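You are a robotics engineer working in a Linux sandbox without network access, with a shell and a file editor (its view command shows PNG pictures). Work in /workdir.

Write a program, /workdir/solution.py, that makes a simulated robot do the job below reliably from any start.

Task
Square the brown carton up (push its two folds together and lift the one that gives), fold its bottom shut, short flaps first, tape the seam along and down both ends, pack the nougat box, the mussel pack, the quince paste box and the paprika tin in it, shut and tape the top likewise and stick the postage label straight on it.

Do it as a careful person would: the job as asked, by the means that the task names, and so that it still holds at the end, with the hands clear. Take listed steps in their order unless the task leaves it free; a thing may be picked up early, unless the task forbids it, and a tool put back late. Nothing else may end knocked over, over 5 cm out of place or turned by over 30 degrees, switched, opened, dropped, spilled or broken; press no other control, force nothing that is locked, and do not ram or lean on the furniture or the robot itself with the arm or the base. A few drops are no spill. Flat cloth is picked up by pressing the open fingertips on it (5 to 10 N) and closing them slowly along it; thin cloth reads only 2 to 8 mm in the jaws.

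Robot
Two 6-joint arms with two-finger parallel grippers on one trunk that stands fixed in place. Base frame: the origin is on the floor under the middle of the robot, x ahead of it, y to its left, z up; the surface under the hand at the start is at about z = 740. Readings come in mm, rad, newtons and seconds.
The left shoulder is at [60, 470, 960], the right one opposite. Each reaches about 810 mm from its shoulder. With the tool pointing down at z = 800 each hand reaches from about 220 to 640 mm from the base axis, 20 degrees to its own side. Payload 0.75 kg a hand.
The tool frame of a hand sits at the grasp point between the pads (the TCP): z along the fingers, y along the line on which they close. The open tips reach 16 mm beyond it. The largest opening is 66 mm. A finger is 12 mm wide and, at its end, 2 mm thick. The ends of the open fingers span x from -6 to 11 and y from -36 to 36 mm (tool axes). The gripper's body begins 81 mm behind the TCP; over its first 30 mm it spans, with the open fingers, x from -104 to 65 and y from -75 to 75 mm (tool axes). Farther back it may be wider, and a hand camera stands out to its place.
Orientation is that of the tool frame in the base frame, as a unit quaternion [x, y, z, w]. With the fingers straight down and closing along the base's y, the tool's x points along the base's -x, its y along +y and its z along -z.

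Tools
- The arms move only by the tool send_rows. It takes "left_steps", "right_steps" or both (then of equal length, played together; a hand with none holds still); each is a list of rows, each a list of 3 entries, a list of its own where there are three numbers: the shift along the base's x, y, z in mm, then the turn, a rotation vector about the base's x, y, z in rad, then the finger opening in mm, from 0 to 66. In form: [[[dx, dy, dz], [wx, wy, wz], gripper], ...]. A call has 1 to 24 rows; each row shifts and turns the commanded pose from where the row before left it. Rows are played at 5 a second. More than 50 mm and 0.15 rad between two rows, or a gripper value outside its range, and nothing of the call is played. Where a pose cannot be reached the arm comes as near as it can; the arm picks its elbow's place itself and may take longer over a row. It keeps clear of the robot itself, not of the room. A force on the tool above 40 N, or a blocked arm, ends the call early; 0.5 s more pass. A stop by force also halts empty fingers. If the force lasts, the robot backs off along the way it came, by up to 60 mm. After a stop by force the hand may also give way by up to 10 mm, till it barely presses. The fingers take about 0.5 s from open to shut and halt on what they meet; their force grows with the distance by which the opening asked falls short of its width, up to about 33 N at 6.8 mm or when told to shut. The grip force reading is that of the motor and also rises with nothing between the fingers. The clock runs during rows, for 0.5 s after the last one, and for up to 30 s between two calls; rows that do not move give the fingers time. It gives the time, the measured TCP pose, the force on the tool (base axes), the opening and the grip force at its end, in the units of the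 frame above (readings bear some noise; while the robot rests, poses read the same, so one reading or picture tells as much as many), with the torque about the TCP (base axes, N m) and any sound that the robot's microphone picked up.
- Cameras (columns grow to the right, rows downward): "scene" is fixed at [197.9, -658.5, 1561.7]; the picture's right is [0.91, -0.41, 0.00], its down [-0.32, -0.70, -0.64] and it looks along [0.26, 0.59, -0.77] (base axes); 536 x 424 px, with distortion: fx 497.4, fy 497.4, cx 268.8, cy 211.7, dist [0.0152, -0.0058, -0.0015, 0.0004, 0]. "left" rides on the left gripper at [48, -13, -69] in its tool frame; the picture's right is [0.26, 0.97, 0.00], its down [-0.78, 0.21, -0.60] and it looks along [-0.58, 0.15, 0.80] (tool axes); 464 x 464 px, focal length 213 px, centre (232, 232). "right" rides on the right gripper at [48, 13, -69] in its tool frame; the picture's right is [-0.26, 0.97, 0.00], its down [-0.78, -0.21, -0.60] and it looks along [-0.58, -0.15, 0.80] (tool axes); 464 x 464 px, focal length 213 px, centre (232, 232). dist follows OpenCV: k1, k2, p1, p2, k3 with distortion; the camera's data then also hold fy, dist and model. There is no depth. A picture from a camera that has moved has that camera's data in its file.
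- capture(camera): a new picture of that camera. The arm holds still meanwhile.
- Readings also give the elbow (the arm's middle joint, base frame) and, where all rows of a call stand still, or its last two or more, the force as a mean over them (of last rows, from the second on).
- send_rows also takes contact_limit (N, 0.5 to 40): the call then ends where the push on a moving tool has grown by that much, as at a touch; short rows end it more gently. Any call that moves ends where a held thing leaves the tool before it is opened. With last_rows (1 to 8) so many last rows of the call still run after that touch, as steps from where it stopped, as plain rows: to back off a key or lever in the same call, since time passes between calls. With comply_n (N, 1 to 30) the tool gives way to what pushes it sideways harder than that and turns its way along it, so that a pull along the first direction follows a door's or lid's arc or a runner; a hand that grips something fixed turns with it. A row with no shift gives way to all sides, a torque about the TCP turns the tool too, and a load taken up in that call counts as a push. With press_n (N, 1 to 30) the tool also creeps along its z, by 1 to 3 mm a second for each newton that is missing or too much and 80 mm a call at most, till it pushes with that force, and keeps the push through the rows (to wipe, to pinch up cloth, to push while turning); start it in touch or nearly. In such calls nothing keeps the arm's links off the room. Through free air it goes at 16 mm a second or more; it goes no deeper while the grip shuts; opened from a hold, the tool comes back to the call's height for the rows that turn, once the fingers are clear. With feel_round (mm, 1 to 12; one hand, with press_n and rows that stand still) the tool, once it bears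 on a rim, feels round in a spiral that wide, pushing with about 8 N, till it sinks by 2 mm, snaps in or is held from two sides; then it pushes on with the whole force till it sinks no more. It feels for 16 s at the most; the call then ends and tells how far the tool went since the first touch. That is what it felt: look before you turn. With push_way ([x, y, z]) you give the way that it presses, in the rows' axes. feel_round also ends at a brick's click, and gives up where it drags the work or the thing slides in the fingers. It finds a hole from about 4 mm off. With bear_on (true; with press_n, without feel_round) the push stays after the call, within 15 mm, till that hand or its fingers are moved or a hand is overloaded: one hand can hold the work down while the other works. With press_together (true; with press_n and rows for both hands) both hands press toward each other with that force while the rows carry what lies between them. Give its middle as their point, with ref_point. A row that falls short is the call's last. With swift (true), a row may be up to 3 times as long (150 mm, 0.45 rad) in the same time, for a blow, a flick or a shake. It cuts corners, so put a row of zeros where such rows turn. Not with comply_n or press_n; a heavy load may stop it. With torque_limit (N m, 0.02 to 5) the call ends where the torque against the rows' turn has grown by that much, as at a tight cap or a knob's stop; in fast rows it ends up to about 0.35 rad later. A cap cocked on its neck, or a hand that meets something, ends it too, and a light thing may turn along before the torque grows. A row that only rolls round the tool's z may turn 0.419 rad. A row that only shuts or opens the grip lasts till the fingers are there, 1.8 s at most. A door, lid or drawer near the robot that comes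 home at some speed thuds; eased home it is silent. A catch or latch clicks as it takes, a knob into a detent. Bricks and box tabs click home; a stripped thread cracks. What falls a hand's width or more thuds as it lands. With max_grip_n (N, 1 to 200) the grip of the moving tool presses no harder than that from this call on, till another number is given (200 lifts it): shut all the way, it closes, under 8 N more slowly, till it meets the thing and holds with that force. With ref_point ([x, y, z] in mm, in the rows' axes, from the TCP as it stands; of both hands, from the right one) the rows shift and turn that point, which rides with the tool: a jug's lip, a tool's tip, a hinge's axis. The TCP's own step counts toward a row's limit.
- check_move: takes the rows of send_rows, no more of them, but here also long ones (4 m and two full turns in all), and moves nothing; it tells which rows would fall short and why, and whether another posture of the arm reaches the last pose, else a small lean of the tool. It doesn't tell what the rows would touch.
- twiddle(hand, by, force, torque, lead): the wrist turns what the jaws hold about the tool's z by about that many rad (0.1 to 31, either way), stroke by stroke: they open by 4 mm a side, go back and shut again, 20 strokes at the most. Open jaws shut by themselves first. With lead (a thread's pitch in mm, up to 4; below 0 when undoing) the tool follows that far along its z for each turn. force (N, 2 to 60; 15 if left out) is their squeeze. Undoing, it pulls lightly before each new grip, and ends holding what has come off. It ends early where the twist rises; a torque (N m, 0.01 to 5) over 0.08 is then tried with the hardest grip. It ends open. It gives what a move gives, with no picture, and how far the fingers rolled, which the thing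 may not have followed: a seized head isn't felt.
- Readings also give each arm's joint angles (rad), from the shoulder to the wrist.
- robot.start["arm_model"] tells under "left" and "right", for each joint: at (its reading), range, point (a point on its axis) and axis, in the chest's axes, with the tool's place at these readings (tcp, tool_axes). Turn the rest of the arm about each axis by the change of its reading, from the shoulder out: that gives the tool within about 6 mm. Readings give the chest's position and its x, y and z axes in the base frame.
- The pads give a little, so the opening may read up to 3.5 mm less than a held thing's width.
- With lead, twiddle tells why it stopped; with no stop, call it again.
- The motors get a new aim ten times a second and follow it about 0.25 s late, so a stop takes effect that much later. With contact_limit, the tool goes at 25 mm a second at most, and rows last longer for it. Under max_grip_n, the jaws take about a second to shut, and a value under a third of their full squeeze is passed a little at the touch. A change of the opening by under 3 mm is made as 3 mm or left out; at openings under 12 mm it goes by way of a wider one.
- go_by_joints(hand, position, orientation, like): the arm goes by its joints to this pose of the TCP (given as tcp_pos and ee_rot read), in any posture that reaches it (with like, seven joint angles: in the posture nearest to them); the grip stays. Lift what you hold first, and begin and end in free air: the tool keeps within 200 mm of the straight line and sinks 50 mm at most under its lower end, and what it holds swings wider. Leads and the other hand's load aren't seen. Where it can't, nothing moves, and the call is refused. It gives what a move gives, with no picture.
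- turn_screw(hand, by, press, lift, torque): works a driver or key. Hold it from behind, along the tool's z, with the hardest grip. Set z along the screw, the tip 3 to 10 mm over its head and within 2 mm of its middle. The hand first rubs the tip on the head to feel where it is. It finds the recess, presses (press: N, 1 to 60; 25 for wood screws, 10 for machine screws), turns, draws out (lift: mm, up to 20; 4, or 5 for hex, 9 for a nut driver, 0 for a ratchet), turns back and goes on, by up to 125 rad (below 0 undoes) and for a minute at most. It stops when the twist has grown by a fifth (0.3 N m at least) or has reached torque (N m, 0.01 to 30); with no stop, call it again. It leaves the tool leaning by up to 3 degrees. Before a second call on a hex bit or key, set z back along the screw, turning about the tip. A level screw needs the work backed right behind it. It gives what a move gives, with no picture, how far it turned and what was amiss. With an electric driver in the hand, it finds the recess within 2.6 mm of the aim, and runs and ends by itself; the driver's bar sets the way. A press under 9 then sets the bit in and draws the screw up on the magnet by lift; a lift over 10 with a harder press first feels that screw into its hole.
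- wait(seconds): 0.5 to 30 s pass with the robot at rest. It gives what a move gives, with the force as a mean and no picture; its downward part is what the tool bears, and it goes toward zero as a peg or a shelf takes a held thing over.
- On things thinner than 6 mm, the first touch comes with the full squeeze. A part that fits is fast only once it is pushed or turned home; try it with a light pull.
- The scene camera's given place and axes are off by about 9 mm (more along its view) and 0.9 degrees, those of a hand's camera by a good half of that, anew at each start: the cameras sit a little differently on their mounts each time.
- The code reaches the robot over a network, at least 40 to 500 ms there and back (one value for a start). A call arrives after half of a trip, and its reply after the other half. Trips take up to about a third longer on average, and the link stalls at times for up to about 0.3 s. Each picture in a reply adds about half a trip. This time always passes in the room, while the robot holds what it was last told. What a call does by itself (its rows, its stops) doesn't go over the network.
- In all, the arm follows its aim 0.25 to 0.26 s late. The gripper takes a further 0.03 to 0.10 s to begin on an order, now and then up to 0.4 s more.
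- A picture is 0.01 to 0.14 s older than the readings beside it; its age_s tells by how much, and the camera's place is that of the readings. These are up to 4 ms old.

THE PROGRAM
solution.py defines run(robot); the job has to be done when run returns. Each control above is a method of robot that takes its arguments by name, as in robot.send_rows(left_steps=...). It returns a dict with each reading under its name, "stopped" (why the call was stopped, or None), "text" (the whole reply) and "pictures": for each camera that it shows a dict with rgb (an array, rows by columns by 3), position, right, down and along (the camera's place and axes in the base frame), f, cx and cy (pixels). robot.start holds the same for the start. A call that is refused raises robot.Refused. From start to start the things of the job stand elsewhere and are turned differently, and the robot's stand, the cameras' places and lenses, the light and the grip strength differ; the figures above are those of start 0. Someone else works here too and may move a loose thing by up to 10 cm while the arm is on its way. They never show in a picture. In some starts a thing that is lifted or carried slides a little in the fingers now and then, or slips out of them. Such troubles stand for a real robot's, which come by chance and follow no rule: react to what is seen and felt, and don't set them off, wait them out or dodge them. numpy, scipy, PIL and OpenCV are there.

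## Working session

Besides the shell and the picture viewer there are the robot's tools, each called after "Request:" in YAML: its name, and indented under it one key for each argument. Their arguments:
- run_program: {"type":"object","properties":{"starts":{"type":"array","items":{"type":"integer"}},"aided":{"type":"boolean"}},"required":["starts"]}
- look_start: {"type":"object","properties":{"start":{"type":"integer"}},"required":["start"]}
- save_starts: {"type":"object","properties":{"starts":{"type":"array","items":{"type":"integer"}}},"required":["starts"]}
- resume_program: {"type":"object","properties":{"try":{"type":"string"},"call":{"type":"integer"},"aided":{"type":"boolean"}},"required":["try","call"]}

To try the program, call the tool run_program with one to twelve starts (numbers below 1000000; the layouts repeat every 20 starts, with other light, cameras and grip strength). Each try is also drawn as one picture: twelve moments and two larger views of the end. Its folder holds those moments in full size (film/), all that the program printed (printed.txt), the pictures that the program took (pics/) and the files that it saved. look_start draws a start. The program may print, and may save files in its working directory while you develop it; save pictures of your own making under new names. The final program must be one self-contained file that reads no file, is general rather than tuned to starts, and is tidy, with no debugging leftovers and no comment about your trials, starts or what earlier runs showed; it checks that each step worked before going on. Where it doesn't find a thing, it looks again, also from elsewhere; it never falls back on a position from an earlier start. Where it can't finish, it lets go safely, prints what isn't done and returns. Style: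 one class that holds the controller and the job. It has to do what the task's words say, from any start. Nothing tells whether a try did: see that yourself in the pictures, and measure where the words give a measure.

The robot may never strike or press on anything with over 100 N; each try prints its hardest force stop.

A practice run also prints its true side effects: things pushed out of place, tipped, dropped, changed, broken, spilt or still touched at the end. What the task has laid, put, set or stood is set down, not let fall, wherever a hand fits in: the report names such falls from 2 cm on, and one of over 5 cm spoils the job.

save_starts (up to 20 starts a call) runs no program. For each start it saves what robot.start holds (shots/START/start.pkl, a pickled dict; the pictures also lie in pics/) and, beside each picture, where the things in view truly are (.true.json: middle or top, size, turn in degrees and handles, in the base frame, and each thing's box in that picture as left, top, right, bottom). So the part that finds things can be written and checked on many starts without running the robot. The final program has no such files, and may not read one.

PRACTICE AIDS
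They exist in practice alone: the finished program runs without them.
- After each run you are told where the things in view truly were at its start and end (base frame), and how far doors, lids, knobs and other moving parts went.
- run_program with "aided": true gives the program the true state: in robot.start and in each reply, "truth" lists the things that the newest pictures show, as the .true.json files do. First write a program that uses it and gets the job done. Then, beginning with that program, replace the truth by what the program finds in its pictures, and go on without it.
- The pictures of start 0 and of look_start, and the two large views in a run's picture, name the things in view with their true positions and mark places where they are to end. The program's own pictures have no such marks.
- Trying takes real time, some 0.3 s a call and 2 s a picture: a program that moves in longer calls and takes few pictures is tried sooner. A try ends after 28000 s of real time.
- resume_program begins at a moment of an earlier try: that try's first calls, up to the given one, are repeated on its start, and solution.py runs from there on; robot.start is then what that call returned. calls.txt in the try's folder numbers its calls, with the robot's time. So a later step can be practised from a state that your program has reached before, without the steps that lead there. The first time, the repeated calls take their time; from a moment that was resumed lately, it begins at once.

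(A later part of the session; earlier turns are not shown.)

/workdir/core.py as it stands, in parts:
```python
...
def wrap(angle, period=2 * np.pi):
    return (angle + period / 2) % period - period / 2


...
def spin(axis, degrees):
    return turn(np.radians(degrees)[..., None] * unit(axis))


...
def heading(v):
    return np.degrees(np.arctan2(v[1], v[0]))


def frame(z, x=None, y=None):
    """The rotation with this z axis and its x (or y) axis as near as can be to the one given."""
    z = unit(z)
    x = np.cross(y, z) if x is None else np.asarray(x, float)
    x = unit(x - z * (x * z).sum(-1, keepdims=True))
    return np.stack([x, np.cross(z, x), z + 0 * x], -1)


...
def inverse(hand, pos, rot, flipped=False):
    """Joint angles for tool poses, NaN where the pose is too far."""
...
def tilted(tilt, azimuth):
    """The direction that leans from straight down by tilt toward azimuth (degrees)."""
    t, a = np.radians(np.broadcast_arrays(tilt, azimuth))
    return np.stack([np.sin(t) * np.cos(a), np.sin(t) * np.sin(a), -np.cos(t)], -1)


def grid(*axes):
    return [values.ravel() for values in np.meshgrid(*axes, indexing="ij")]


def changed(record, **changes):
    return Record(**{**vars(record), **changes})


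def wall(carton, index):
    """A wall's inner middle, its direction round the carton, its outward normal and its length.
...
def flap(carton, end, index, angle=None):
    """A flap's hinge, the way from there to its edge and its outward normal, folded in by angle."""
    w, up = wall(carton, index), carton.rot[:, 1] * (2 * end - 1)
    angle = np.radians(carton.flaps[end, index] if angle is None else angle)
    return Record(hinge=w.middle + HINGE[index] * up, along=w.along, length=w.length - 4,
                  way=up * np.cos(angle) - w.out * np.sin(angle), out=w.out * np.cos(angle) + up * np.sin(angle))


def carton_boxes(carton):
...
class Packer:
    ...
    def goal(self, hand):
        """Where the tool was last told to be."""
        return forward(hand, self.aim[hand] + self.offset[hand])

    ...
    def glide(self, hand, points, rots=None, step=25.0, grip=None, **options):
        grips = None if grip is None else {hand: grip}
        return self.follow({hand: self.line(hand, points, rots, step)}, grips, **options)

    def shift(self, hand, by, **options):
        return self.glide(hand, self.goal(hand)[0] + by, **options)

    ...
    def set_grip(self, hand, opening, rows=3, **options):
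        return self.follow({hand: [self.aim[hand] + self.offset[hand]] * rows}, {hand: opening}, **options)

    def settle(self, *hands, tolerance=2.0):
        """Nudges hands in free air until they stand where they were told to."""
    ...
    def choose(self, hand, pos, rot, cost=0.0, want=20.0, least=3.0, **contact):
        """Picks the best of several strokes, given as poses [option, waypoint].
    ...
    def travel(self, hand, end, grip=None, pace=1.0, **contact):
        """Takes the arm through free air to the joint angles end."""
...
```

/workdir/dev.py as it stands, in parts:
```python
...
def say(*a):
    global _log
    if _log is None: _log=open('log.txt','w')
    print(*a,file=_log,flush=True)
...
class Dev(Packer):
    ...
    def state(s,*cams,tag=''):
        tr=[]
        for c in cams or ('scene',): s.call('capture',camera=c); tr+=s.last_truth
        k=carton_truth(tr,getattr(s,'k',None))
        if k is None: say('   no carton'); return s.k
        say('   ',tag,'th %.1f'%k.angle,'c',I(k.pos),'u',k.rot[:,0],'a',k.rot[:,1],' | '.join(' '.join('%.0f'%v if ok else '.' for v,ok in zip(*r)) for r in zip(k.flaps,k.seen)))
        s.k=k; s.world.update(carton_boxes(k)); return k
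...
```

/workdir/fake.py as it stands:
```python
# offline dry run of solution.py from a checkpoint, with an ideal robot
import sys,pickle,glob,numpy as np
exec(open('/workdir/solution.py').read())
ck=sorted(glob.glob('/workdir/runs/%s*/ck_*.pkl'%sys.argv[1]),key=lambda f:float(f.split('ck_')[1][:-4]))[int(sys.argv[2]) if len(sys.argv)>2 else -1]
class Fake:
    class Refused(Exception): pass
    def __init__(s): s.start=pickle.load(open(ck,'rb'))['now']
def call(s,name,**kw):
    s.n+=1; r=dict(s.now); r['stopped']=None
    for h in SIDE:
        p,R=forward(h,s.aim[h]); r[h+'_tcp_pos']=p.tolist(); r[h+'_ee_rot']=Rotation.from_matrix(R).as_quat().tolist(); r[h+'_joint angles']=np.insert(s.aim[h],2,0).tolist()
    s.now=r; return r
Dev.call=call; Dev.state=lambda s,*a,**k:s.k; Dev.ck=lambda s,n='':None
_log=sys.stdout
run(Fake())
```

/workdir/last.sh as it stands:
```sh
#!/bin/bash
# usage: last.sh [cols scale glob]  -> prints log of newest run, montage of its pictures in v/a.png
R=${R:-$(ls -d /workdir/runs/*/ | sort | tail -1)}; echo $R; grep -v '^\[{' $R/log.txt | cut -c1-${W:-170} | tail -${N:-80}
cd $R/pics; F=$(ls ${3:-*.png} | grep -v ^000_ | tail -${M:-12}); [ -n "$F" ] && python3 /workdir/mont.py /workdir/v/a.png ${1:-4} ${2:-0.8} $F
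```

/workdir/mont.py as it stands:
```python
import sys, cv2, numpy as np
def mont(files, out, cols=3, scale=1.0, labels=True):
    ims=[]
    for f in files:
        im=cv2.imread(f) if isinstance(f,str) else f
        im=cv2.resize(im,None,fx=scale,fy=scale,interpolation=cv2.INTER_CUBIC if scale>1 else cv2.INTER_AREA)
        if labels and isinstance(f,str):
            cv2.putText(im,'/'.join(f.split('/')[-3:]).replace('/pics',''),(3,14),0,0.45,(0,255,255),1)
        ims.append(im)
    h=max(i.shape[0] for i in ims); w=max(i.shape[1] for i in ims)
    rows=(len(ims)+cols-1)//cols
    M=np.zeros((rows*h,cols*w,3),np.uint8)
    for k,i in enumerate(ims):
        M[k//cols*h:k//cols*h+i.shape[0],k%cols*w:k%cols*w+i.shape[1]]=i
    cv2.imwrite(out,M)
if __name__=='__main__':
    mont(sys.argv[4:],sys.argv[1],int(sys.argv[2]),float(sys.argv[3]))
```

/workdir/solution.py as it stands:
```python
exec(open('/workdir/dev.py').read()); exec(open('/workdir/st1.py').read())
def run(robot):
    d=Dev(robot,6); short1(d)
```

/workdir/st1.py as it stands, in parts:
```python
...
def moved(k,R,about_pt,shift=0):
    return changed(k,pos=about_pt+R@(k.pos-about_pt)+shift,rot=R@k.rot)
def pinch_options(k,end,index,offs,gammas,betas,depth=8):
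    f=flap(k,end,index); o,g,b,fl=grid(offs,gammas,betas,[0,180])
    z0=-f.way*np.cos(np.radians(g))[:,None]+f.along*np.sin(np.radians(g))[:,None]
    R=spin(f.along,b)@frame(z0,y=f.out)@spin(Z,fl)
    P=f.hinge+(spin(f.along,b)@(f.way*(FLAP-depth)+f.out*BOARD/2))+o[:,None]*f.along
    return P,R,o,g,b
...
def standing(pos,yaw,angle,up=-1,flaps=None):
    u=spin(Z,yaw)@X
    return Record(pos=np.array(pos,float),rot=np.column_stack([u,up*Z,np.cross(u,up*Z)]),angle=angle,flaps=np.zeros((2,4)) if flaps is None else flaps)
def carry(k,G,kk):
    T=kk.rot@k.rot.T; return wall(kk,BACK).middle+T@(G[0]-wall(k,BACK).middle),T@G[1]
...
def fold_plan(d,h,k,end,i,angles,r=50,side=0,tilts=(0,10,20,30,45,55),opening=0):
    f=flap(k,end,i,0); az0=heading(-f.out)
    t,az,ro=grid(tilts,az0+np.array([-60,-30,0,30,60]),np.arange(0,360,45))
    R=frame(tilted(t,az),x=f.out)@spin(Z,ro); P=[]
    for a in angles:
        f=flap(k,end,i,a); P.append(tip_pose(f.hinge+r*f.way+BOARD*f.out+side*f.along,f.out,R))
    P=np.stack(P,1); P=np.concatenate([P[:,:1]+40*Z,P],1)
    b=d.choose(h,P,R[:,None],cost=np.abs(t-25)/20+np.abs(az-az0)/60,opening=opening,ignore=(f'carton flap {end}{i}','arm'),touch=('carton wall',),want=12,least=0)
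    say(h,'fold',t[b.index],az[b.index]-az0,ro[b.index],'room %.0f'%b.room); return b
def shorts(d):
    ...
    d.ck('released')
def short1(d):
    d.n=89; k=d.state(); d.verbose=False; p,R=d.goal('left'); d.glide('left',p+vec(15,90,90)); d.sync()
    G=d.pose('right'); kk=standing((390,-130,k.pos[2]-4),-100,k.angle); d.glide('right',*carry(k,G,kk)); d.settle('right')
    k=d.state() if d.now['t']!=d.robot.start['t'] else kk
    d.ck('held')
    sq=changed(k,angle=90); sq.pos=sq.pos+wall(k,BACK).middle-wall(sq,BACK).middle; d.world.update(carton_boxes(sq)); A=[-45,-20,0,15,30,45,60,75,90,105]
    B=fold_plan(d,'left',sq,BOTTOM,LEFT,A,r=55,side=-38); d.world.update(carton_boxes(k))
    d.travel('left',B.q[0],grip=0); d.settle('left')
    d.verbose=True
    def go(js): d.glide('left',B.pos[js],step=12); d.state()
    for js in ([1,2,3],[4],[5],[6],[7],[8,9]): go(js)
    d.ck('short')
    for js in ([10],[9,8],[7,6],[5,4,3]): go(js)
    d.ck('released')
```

View /workdir/v/a.png

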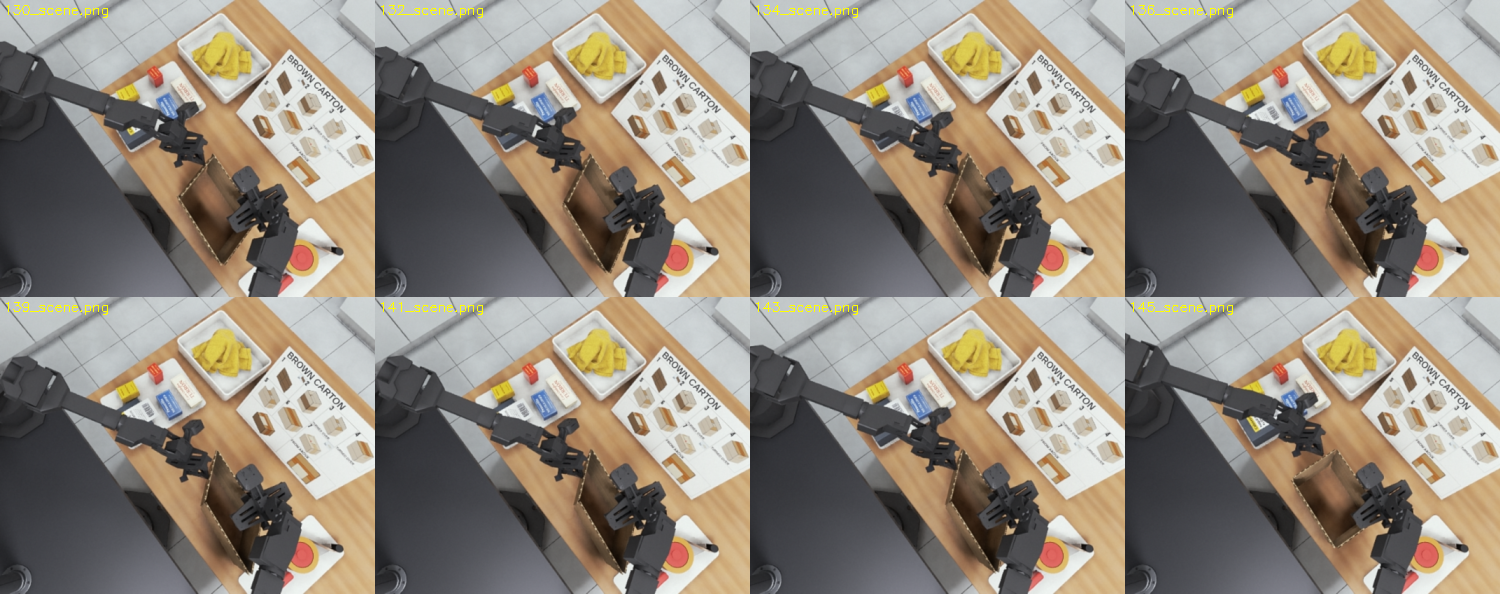

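```bash
cd /workdir && cat >> st1.py <<'EOF'
def pinch_fold(d,h,k,end,i,top=48,deep=(90,),depth=16):
    f=flap(k,end,i,0); axis=np.cross(f.way,-f.out)
    o,g,fl=grid([-20,0,20],[-30,-15,0,15,30],[0,180])
    R0=frame(-f.way*np.cos(np.radians(g))[:,None]+f.along*np.sin(np.radians(g))[:,None],y=f.out)@spin(Z,fl)
    p0=f.way*(FLAP-depth)+f.out*BOARD/2+o[:,None]*f.along
    A=np.arange(0,top+1,12.); P=[f.hinge+p0-45*R0[...,2]]+[f.hinge+p0@spin(axis,a).T for a in A]; R=[R0]+[spin(axis,a)@R0 for a in A]
    b=d.choose(h,np.stack(P,1),np.stack(R,1),cost=np.abs(g)/30+np.abs(o)/30,opening=20,ignore=(f'carton flap {end}{i}',),want=12,least=0)
    say('pinch',o[b.index],g[b.index],fl[b.index],'room %.0f'%b.room); return b,axis
def short2(d):
    d.n=98; k=d.state(); d.verbose=False
    d.set_grip('right',30); p,R=d.goal('right'); d.glide('right',p-70*R[:,2]); k=d.state()
    d.world.update(carton_boxes(changed(k,angle=k.angle)))
    sq=changed(k,angle=90,rot=spin(k.rot[:,1],90-k.angle)@k.rot); sq.pos=sq.pos+wall(k,RIGHT).middle-wall(sq,RIGHT).middle
    say(wall(k,RIGHT).out,wall(sq,RIGHT).out); d.world.update(carton_boxes(sq))
    b,axis=pinch_fold(d,'right',sq,BOTTOM,RIGHT); d.world.update(carton_boxes(k))
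    d.travel('right',b.q[0],grip=30); d.settle('right'); d.verbose=True
    d.glide('right',b.pos[1]); d.set_grip('right',0); d.state(); d.ck('pinched')
    for j in range(2,6): d.glide('right',b.pos[j],b.rot[j]); d.state()
    d.ck('48')
    p,R=d.goal('right'); f=flap(sq,BOTTOM,RIGHT,48); s=np.sign(R[:,1]@f.out)
    for a,lean,gap,r in ((52,40,22,44),(58,25,44,46),(65,5,66,48),(78,-5,66,50),(90,-5,66,50),(105,-5,66,50),(80,-5,66,50),(55,-5,66,50),(20,-5,66,50)):
        f=flap(sq,BOTTOM,RIGHT,a); Rr=spin(axis,lean-48)@R; t=f.hinge+r*f.way+BOARD*f.out+((p-f.hinge)@f.along)*f.along
        d.glide('right',t-Rr@vec(0,s*gap/2,16),Rr,grip=gap,step=8)
        if a>=65 or a==55 or a==20: d.state()
    d.shift('right',vec(0,-40,80)); d.state(); d.ck('one')
EOF
sed -i 's/short1(d)/short2(d)/' solution.py; grep -n wait runs/047_start6/calls.txt | tail -3; python3 fake.py 047 0 2>&1| head -4
```

```text
96:96 118.7 s wait
110:110 130.9 s wait
119:119 137.9 s wait
loaded /workdir/runs/047_start6/ck_118.70.pkl
[-0.54 -0.84  0.  ] [-0.54 -0.84  0.  ]
Traceback (most recent call last):
  File "/workdir/fake.py", line 15, in <module>
```

```bash
cd /workdir && python3 - <<'EOF'
s=open('st1.py').read()
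s=s.replace("""    d.n=98; k=d.state(); d.verbose=False
    d.set_grip('right',30); p,R=d.goal('right'); d.glide('right',p-70*R[:,2]); k=d.state()
""","""    d.n=96; k=d.state(); d.verbose=False
    d.travel('left',inverse('left',vec(330,250,1000),frame(tilted(20,-50),x=-X)),ignore=('carton',))
    kk=standing((0,0,k.pos[2]),-153,k.angle); kk.pos[:2]+=(vec(290,-140,0)-wall(kk,RIGHT).middle)[:2]; d.glide('right',*carry(k,d.goal('right'),kk))
    d.set_grip('right',30); p,R=d.goal('right'); d.glide('right',p-70*R[:,2]); k=d.state() if d.now['t']!=d.robot.start['t'] else kk; d.ck('free')
""")
open('st1.py','w').write(s)
EOF
python3 fake.py 047 0 2>&1| tail -22
```

```text
loaded /workdir/runs/047_start6/ck_118.70.pkl
[-1.   -0.01  0.  ] [-1.   -0.01 -0.  ]
pinch -20 -15 0 room 12
[102]  r 288 -120 964 e -0 -0 0 F -9 -4 -2 gap 2.4
[103]  r 288 -120 964 e -0 -0 0 F -9 -4 -2 gap 2.4
[104]  r 300 -120 963 e 0 0 0 F -9 -4 -2 gap 2.4
[105]  r 311 -120 959 e 0 -0 -0 F -9 -4 -2 gap 2.4
[106]  r 322 -120 954 e -0 0 -0 F -9 -4 -2 gap 2.4
[107]  r 331 -120 946 e -0 -0 0 F -9 -4 -2 gap 2.4
[108]  r 341 -124 941 e 0 -0 -0 F -9 -4 -2 gap 2.4
[109]  r 353 -124 939 e 0 -0 0 F -9 -4 -2 gap 2.4
[110]  r 366 -123 943 e 0 0 0 F -9 -4 -2
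[111]  r 370 -123 939 e 0 0 -0 F -9 -4 -2
[112]  r 371 -123 929 e -0 0 0 F -9 -4 -2
[113]  r 371 -123 915 e 0 -0 0 F -9 -4 -2
[114]  r 370 -123 937 e 0 0 0 F -9 -4 -2
[115]  r 360 -124 957 e -0 0 0 F -9 -4 -2
[116]  r 335 -124 973 e 0 0 0 F -9 -4 -2
[117]  r 335 -164 1053 e 0 0 0 F -9 -4 -2
```

Request:
resume_program:
  try: "runs/047_start6"
  call: 96
  aided: true

```text
start 6: the program ran to its end; ended at 156 s after 40 calls; force stops 0; side effects: none; picture: runs/048_start6/film.png
truly, at the start (base frame, mm): brown carton middle [431.0, -128.0, 742.0], turned -90.0 degrees; nougat box middle [572.0, 200.0, 759.0], turned 87.0 degrees; brown carton inside top [388.0, -128.0, 816.0], turned -90.0 degrees; mussel pack middle [486.0, 193.0, 762.0], turned 82.0 degrees; quince paste box middle [398.0, 326.0, 766.0], turned 81.0 degrees; paprika tin middle [518.0, 315.0, 781.0], turned 91.0 degrees; postage label middle [372.0, 203.0, 823.0], turned 85.0 degrees; label feeder middle [346.0, 206.0, 785.0], turned 85.0 degrees; brown carton left bottom flap middle [349.0, -95.0, 748.0], turned to 0.0 degrees (shut 90.0, open 0.0); brown carton front bottom flap middle [345.0, -128.0, 742.0], turned to 0.0 degrees (shut 90.0, open 0.0); brown carton left wall middle [431.0, -95.0, 748.0], turned to 2.0 degrees (shut 90.0, open 0.0); parcel board middle [451.0, 246.0, 744.0], turned 85.0 degrees; brown carton left top flap middle [512.0, -95.0, 748.0], turned to 0.0 degrees (shut 90.0, open 0.0); brown carton back bottom flap middle [346.0, -273.0, 751.0], turned to 0.0 degrees (shut 90.0, open 0.0); brown carton front top flap middle [516.0, -128.0, 742.0], turned to 0.0 degrees (shut 90.0, open 0.0); brown carton back wall middle [431.0,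 -273.0, 751.0], turned to 178.0 degrees (shut 90.0, open 0.0)
truly, at the end (base frame, mm): brown carton middle [393.0, -10.0, 861.0], turned -153.0 degrees; nougat box middle [572.0, 200.0, 759.0], turned 87.0 degrees; brown carton inside top [427.0, -76.0, 904.0], turned -153.0 degrees; mussel pack middle [486.0, 193.0, 762.0], turned 82.0 degrees; quince paste box middle [398.0, 326.0, 766.0], turned 81.0 degrees; paprika tin middle [518.0, 315.0, 781.0], turned 91.0 degrees; postage label middle [372.0, 203.0, 823.0], turned 85.0 degrees; brown carton right bottom flap middle [331.0, -126.0, 941.0], turned to 18.3 degrees (shut 90.0, open 0.0); brown carton back bottom flap middle [437.0, -153.0, 947.0], turned to -1.9 degrees (shut 90.0, open 0.0); brown carton right wall middle [320.0, -129.0, 861.0], turned to 79.7 degrees (shut 90.0, open 0.0); brown carton front bottom flap middle [393.0, -9.0, 947.0], turned to -1.3 degrees (shut 90.0, open 0.0); label feeder middle [346.0, 206.0, 785.0], turned 85.0 degrees; brown carton back wall middle [437.0, -152.0, 861.0], turned to 100.3 degrees (shut 90.0, open 0.0); brown carton left bottom flap middle [511.0, -33.0, 943.0], turned to -0.8 degrees (shut 90.0, open 0.0); brown carton right top flap middle [319.0, -129.0, 780.0], turned to -1.3 degrees (shut 90.0, open 0.0); parcel board middle [451.0, 246.0, 744.0], turned 85.0 degrees
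truly, parts that move: brown carton left bottom flap turns from 90 (shut) to 0 (open) degrees: 0 at the start, -0.8 to 0 on the way, -0.8 at the end; brown carton front bottom flap turns from 90 (shut) to 0 (open) degrees: 0 at the start, -1.3 to 0 on the way, -1.3 at the end; brown carton left wall turns from 90 (shut) to 0 (open) degrees: 2 at the start, 2 to 80.1 on the way, 79.6 at the end; brown carton left top flap turns from 90 (shut) to 0 (open) degrees: 0 at the start, -1.3 to 0 on the way, -1.3 at the end; brown carton back bottom flap turns from 90 (shut) to 0 (open) degrees: 0 at the start, -9.1 to 2.2 on the way, -1.9 at the end; brown carton front top flap turns from 90 (shut) to 0 (open) degrees: 0 at the start, 0 to 3.3 on the way, 1.5 at the end; brown carton back wall turns from 90 (shut) to 0 (open) degrees: 178 at the start, 99.6 to 178 on the way, 100.3 at the end; brown carton right bottom flap turns from 90 (shut) to 0 (open) degrees: 0 at the start, -0.2 to 44.5 on the way, 18.3 at the end
CK free 103
CK pinched 108
CK 48 117
CK one 136
```

```bash
cd /workdir && M=12 ./last.sh 4 0.7
```

```text
/workdir/runs/048_start6/
loaded /workdir/runs/047_start6/ck_118.70.pkl
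     th 63.5 c 379 -132 862 u [-0.1  -0.99  0.  ] a [ 0. -0. -1.] -1 0 2 -1 | . -1 0 .
     th 77.3 c 364 -94 861 u [-0.88 -0.47  0.  ] a [-0. -0. -1.] -1 0 1 -1 | . -1 . .
CK free call 103 t 129.1
[-0.97 -0.26  0.  ] [-0.97 -0.26  0.  ]
pinch -20 -15 0 room 11
[105]  r 263 -124 964 e -1 -0 0 F 1 0 5 gap 30.4
[106]  r 263 -123 963 e -0 0 -0 F 3 0 8 gap 2.4
     th 77.3 c 363 -94 862 u [-0.88 -0.47 -0.  ] a [ 0. -0. -1.] -1 -0 1 -1 | . -1 0 .
CK pinched call 108 t 135.9
[109]  r 275 -121 962 e 0 -1 -0 F -8 -7 -2 gap 2.4
     th 77.1 c 364 -94 862 u [-0.88 -0.47  0.  ] a [-0. -0. -1.] -1 11 0 -1 | . -1 -0 .
[111]  r 287 -118 960 e 0 -0 1 F -8 -8 0 gap 2.4
     th 76.7 c 364 -94 862 u [-0.88 -0.47  0.  ] a [-0. -0. -1.] -1 22 -3 -1 | . -1 -0 .
[113]  r 297 -115 955 e 0 -0 2 F -11 -9 1 gap 2.4
     th 76.8 c 365 -94 862 u [-0.88 -0.48  0.  ] a [-0.  0. -1.] -1 33 -6 -1 | . -1 0 .
[115]  r 305 -111 948 e -0 1 2 F -13 -8 2 gap 2.8
     th 77.7 c 365 -95 861 u [-0.89 -0.46  0.  ] a [-0. -0. -1.] -1 44 -9 -1 | . -1 2 .
CK 48 call 117 t 142.3
[118]  r 316 -114 943 e 0 -1 1 F 12 10 0 gap 21.7
[119]  r 328 -110 940 e -0 0 1 F 11 9 1 gap 44.1
[120]  r 339 -107 943 e -1 0 1 F 10 8 0
     th 79.9 c 399 -88 861 u [-0.89 -0.46  0.  ] a [-0.  0. -1.] -1 21 -2 -1 | 1 -1 . .
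[122]  r 343 -106 940 e -1 0 1 F 10 9 2
     th 79.6 c 409 -84 861 u [-0.89 -0.46  0.  ] a [-0.  0. -1.] -1 21 -2 -1 | 1 -1 1 .
[124]  r 345 -105 930 e -0 1 1 F 0 2 7
     th 79.4 c 415 -81 861 u [-0.89 -0.45  0.  ] a [-0. -0. -1.] -1 21 -2 -1 | 1 -1 1 .
[126]  r 345 -103 926 e -0 3 10 F 1 1 23
     th 79.7 c 415 -78 861 u [-0.89 -0.45  0.  ] a [-0. -0. -1.] -1 21 -2 -1 | 3 -1 -1 .
[128]  r 344 -107 936 e -0 -1 -1 F -0 1 -7
     th 79.7 c 416 -80 861 u [-0.89 -0.45  0.  ] a [-0. -0. -1.] -1 21 -2 -1 | 2 -1 1 .
[130]  r 335 -110 955 e 1 -1 -1 F 2 -0 -6
     th 79.7 c 416 -80 861 u [-0.89 -0.45  0.  ] a [-0. -0. -1.] -1 21 -2 -1 | 2 -1 1 .
[132]  r 310 -116 973 e 0 -1 0 F 8 9 0
     th 79.7 c 416 -81 861 u [-0.89 -0.45  0.  ] a [-0. -0. -1.] -1 20 -2 -1 | . -1 1 .
[134]  r 311 -157 1052 e 1 -2 -1 F -0 1 -5
     th 79.7 c 415 -81 861 u [-0.89 -0.46  0.  ] a [-0.  0. -1.] -1 18 -2 -1 | . -1 . .
CK one call 136 t 156.0
```

View /workdir/v/a.png

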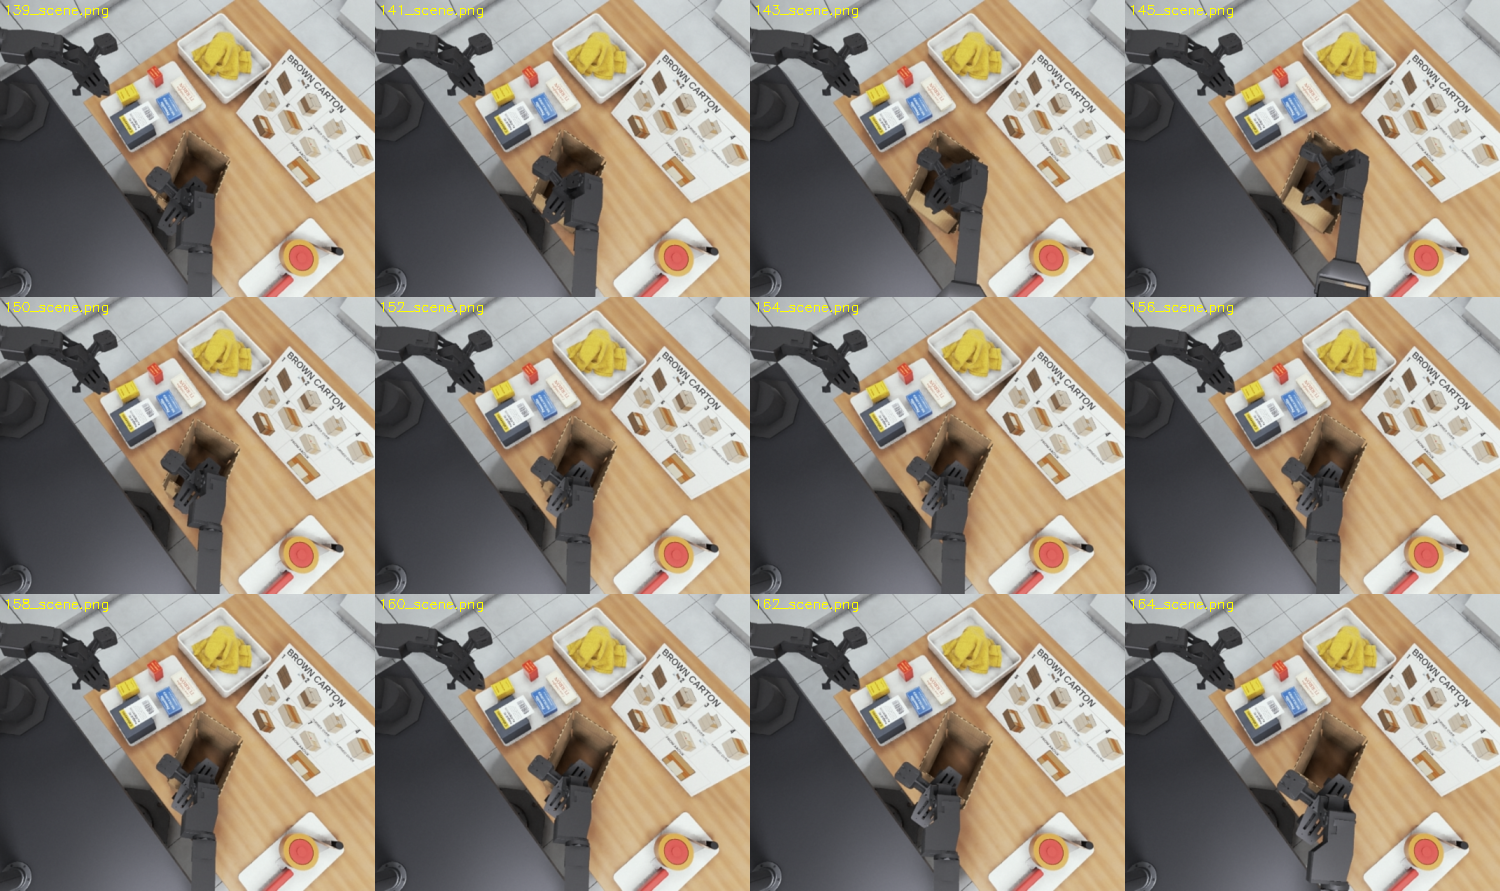

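```bash
cd /workdir && cat >> st1.py <<'EOF'
def fold(d,h,k,end,i,to=90,top=50,depth=12,stay=False,watch=False):
    a0=k.flaps[end,i]; f=flap(k,end,i); f0=flap(k,end,i,0); axis=np.cross(f.way,-f.out)
    o,g,fl=grid([-60,-40,-20,0,20,40,60] if i%2==0 else [-20,0,20],[-45,-30,-15,0,15,30,45],[0,180])
    R0=frame(-f.way*np.cos(np.radians(g))[:,None]+f.along*np.sin(np.radians(g))[:,None],y=f.out)@spin(Z,fl)
    p0=f.way*(FLAP-depth)+f.out*BOARD/2+o[:,None]*f.along
    A=np.linspace(0,top-a0,5); P=[f.hinge+p0-40*R0[...,2]]+[f.hinge+p0@spin(axis,a).T for a in A]; R=[R0]+[spin(axis,a)@R0 for a in A]
    ft=flap(k,end,i,top); rt=FLAP-depth-14
    x0=rt*np.sin(np.radians(top)); z0=rt*np.cos(np.radians(top))+2
    for part,gap in ((.25,14),(.6,24),(1,34)):
        x=x0+8*part; z1=x/np.tan(np.radians(to))+BOARD
        P.append(P[5]-f0.out*(x-x0)+f0.way*(z1-z0)*part-ft.out*(gap-3)/2); R.append(R[5])
    b=d.choose(h,np.stack(P,1),np.stack(R,1),cost=np.abs(g)/30+np.abs(o)/40,opening=20,ignore=(f'carton flap {end}{i}',),touch=('carton wall',),want=12,least=-25)
    say('pinch',o[b.index],g[b.index],fl[b.index],'room %.0f'%b.room); d.verbose=False
    d.travel(h,b.q[0],grip=30); d.settle(h); d.verbose=True
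    d.glide(h,b.pos[1]); d.set_grip(h,0)
    d.glide(h,b.pos[2:6],b.rot[2:6]); d.state()
    for j,gap in ((6,14),(7,24),(8,34)):
        d.glide(h,b.pos[j],grip=gap,step=5)
        if watch or j==8: d.state()
    if stay: return b
    d.glide(h,[b.pos[7],b.pos[7]-50*b.rot[7][:,2]+20*Z],step=8); d.verbose=False; d.shift(h,50*Z); return d.state(tag='free')
def short3(d):
    k=d.state(); k=fold(d,'right',k,BOTTOM,RIGHT,to=100,watch=True); d.ck('one')
EOF
sed -i 's/short2(d)/short3(d)/' solution.py; python3 fake.py 048 2>&1| tail -22
```

```text
loaded /workdir/runs/048_start6/ck_156.00.pkl
pinch 0 -45 180 room -14
[139]  r 338 -124 965 e 0 0 0 F 1 1 -6 gap 65.8
[140]  r 338 -124 965 e 0 0 0 F 1 1 -6 gap 65.8
[141]  r 365 -116 947 e 0 0 0 F 1 1 -6 gap 65.8
[142]  r 371 -114 934 e 0 -0 0 F 1 1 -6 gap 65.8
[143]  r 376 -112 917 e 0 0 -0 F 1 1 -6 gap 65.8
[144]  r 382 -110 899 e 0 -0 0 F 1 1 -6 gap 65.8
[145]  r 412 -138 960 e 0 -0 -0 F 1 1 -6 gap 65.8
```

```bash
cd /workdir && python3 - <<'EOF'
s=open('st1.py').read()
s=s.replace("""    for part,gap in ((.25,14),(.6,24),(1,34)):
        x=x0+8*part; z1=x/np.tan(np.radians(to))+BOARD
        P.append(P[5]-f0.out*(x-x0)+f0.way*(z1-z0)*part-ft.out*(gap-3)/2); R.append(R[5])
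""","""    tip=P[5]+R[5]@TIP+ft.out*1.5; sg=(R[5][...,1]@ft.out)[:,None]
    for part,gap,back in ((.3,14,6),(.6,30,20),(1,48,38)):
        x=x0+8*part; z1=x/np.tan(np.radians(to))+BOARD; Rr=spin(axis,-back)@R[5]
        P.append(tip-f0.out*(x-x0)+f0.way*(z1-z0)*part-Rr@TIP-sg*Rr[...,1]*gap/2); R.append(Rr)
""").replace("for j,gap in ((6,14),(7,24),(8,34)):\n        d.glide(h,b.pos[j],grip","for j,gap in ((6,14),(7,30),(8,48)):\n        d.glide(h,b.pos[j],b.rot[j],grip")
s=s.replace("d.glide(h,[b.pos[7],b.pos[7]-50*b.rot[7][:,2]+20*Z],step=8)","d.shift(h,60*Z-8*f0.out,step=8)")
open('st1.py','w').write(s)
EOF
python3 fake.py 048 2>&1| tail -22
```

```text
loaded /workdir/runs/048_start6/ck_156.00.pkl
pinch 0 -45 0 room -14
[138]  r 338 -124 965 e 0 0 0 F 1 1 -6 gap 65.8
[139]  r 338 -124 965 e 0 0 0 F 1 1 -6 gap 65.8
[140]  r 365 -116 947 e 0 -0 0 F 1 1 -6 gap 65.8
[141]  r 371 -114 933 e 0 0 0 F 1 1 -6 gap 65.8
[142]  r 378 -112 922 e -0 -0 -0 F 1 1 -6 gap 65.8
[143]  r 388 -109 911 e 0 0 0 F 1 1 -6 gap 65.8
[144]  r 396 -106 971 e 0 0 0 F 1 1 -6 gap 65.8
```

```bash
cd /workdir && cat >> st1.py <<'EOF'
def st(d,guess=None,**kw):
    k=d.state(**kw)
    if d.now['t']==d.robot.start['t'] and guess is not None: d.k=k=guess; d.world.update(carton_boxes(k))
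    return k
def move_by_flap(d,k,xy,yaw,end=BOTTOM,i=BACK):
    P,R,o,g,b=pinch_options(k,end,i,[-40,-20,0,20,40],[-45,-30,-15,0,15,30,45],[0],depth=12)
    kk=moved(k,spin(Z,wrap(yaw-heading(k.rot[:,0]),360)),k.pos,vec(*xy,k.pos[2])-k.pos); T=kk.rot@k.rot.T; P1=(P-k.pos)@T.T+kk.pos; R1=T@R
    d.verbose=False
    b=d.choose('right',np.stack([P-40*R[...,2],P,P1,P1-40*R1[...,2]],1),np.stack([R,R,R1,R1],1),cost=np.abs(g)/30+np.abs(o)/30,opening=30,ignore=('carton',))
    d.travel('right',b.q[0],grip=30); d.settle('right'); d.glide('right',b.pos[1]); d.set_grip('right',0)
    d.glide('right',[b.pos[1]+6*Z,b.pos[2]+6*Z,b.pos[2]],b.rot[[1,2,2]]); d.set_grip('right',30); d.glide('right',b.pos[3]); return st(d,kk)
def short3(d):
    k=d.state(); k=move_by_flap(d,k,(380,-150),180); d.ck('placed'); k=fold(d,'right',k,BOTTOM,RIGHT,to=100,watch=True); d.ck('one')
    k=fold(d,'right',k,BOTTOM,LEFT,to=120,watch=True); d.ck('two')
EOF
python3 fake.py 048 2>&1| tail -22
```

```text
loaded /workdir/runs/048_start6/ck_156.00.pkl
pinch -20 0 0 room 11
[144]  r 296 -133 965 e 0 -0 0 F 1 1 -6 gap 65.8
[145]  r 296 -133 965 e 0 -0 0 F 1 1 -6 gap 65.8
[146]  r 323 -139 947 e 0 -0 0 F 1 1 -6 gap 65.8
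[147]  r 329 -139 934 e -0 -0 -0 F 1 1 -6 gap 65.8
[148]  r 336 -141 923 e 0 -0 0 F 1 1 -6 gap 65.8
[149]  r 345 -142 912 e -0 0 0 F 1 1 -6 gap 65.8
[150]  r 353 -144 972 e -0 0 0 F 1 1 -6 gap 65.8
pinch 20 15 180 room 12
[153]  r 491 -131 967 e 0 0 0 F 1 1 -6 gap 65.8
[154]  r 491 -131 967 e 0 0 0 F 1 1 -6 gap 65.8
[155]  r 444 -122 947 e 0 0 0 F 1 1 -6 gap 65.8
[156]  r 439 -121 929 e 0 0 0 F 1 1 -6 gap 65.8
[157]  r 431 -120 913 e 0 0 0 F 1 1 -6 gap 65.8
[158]  r 422 -118 894 e 0 0 -0 F 1 1 -6 gap 65.8
[159]  r 414 -117 954 e -0 -0 0 F 1 1 -6 gap 65.8
```

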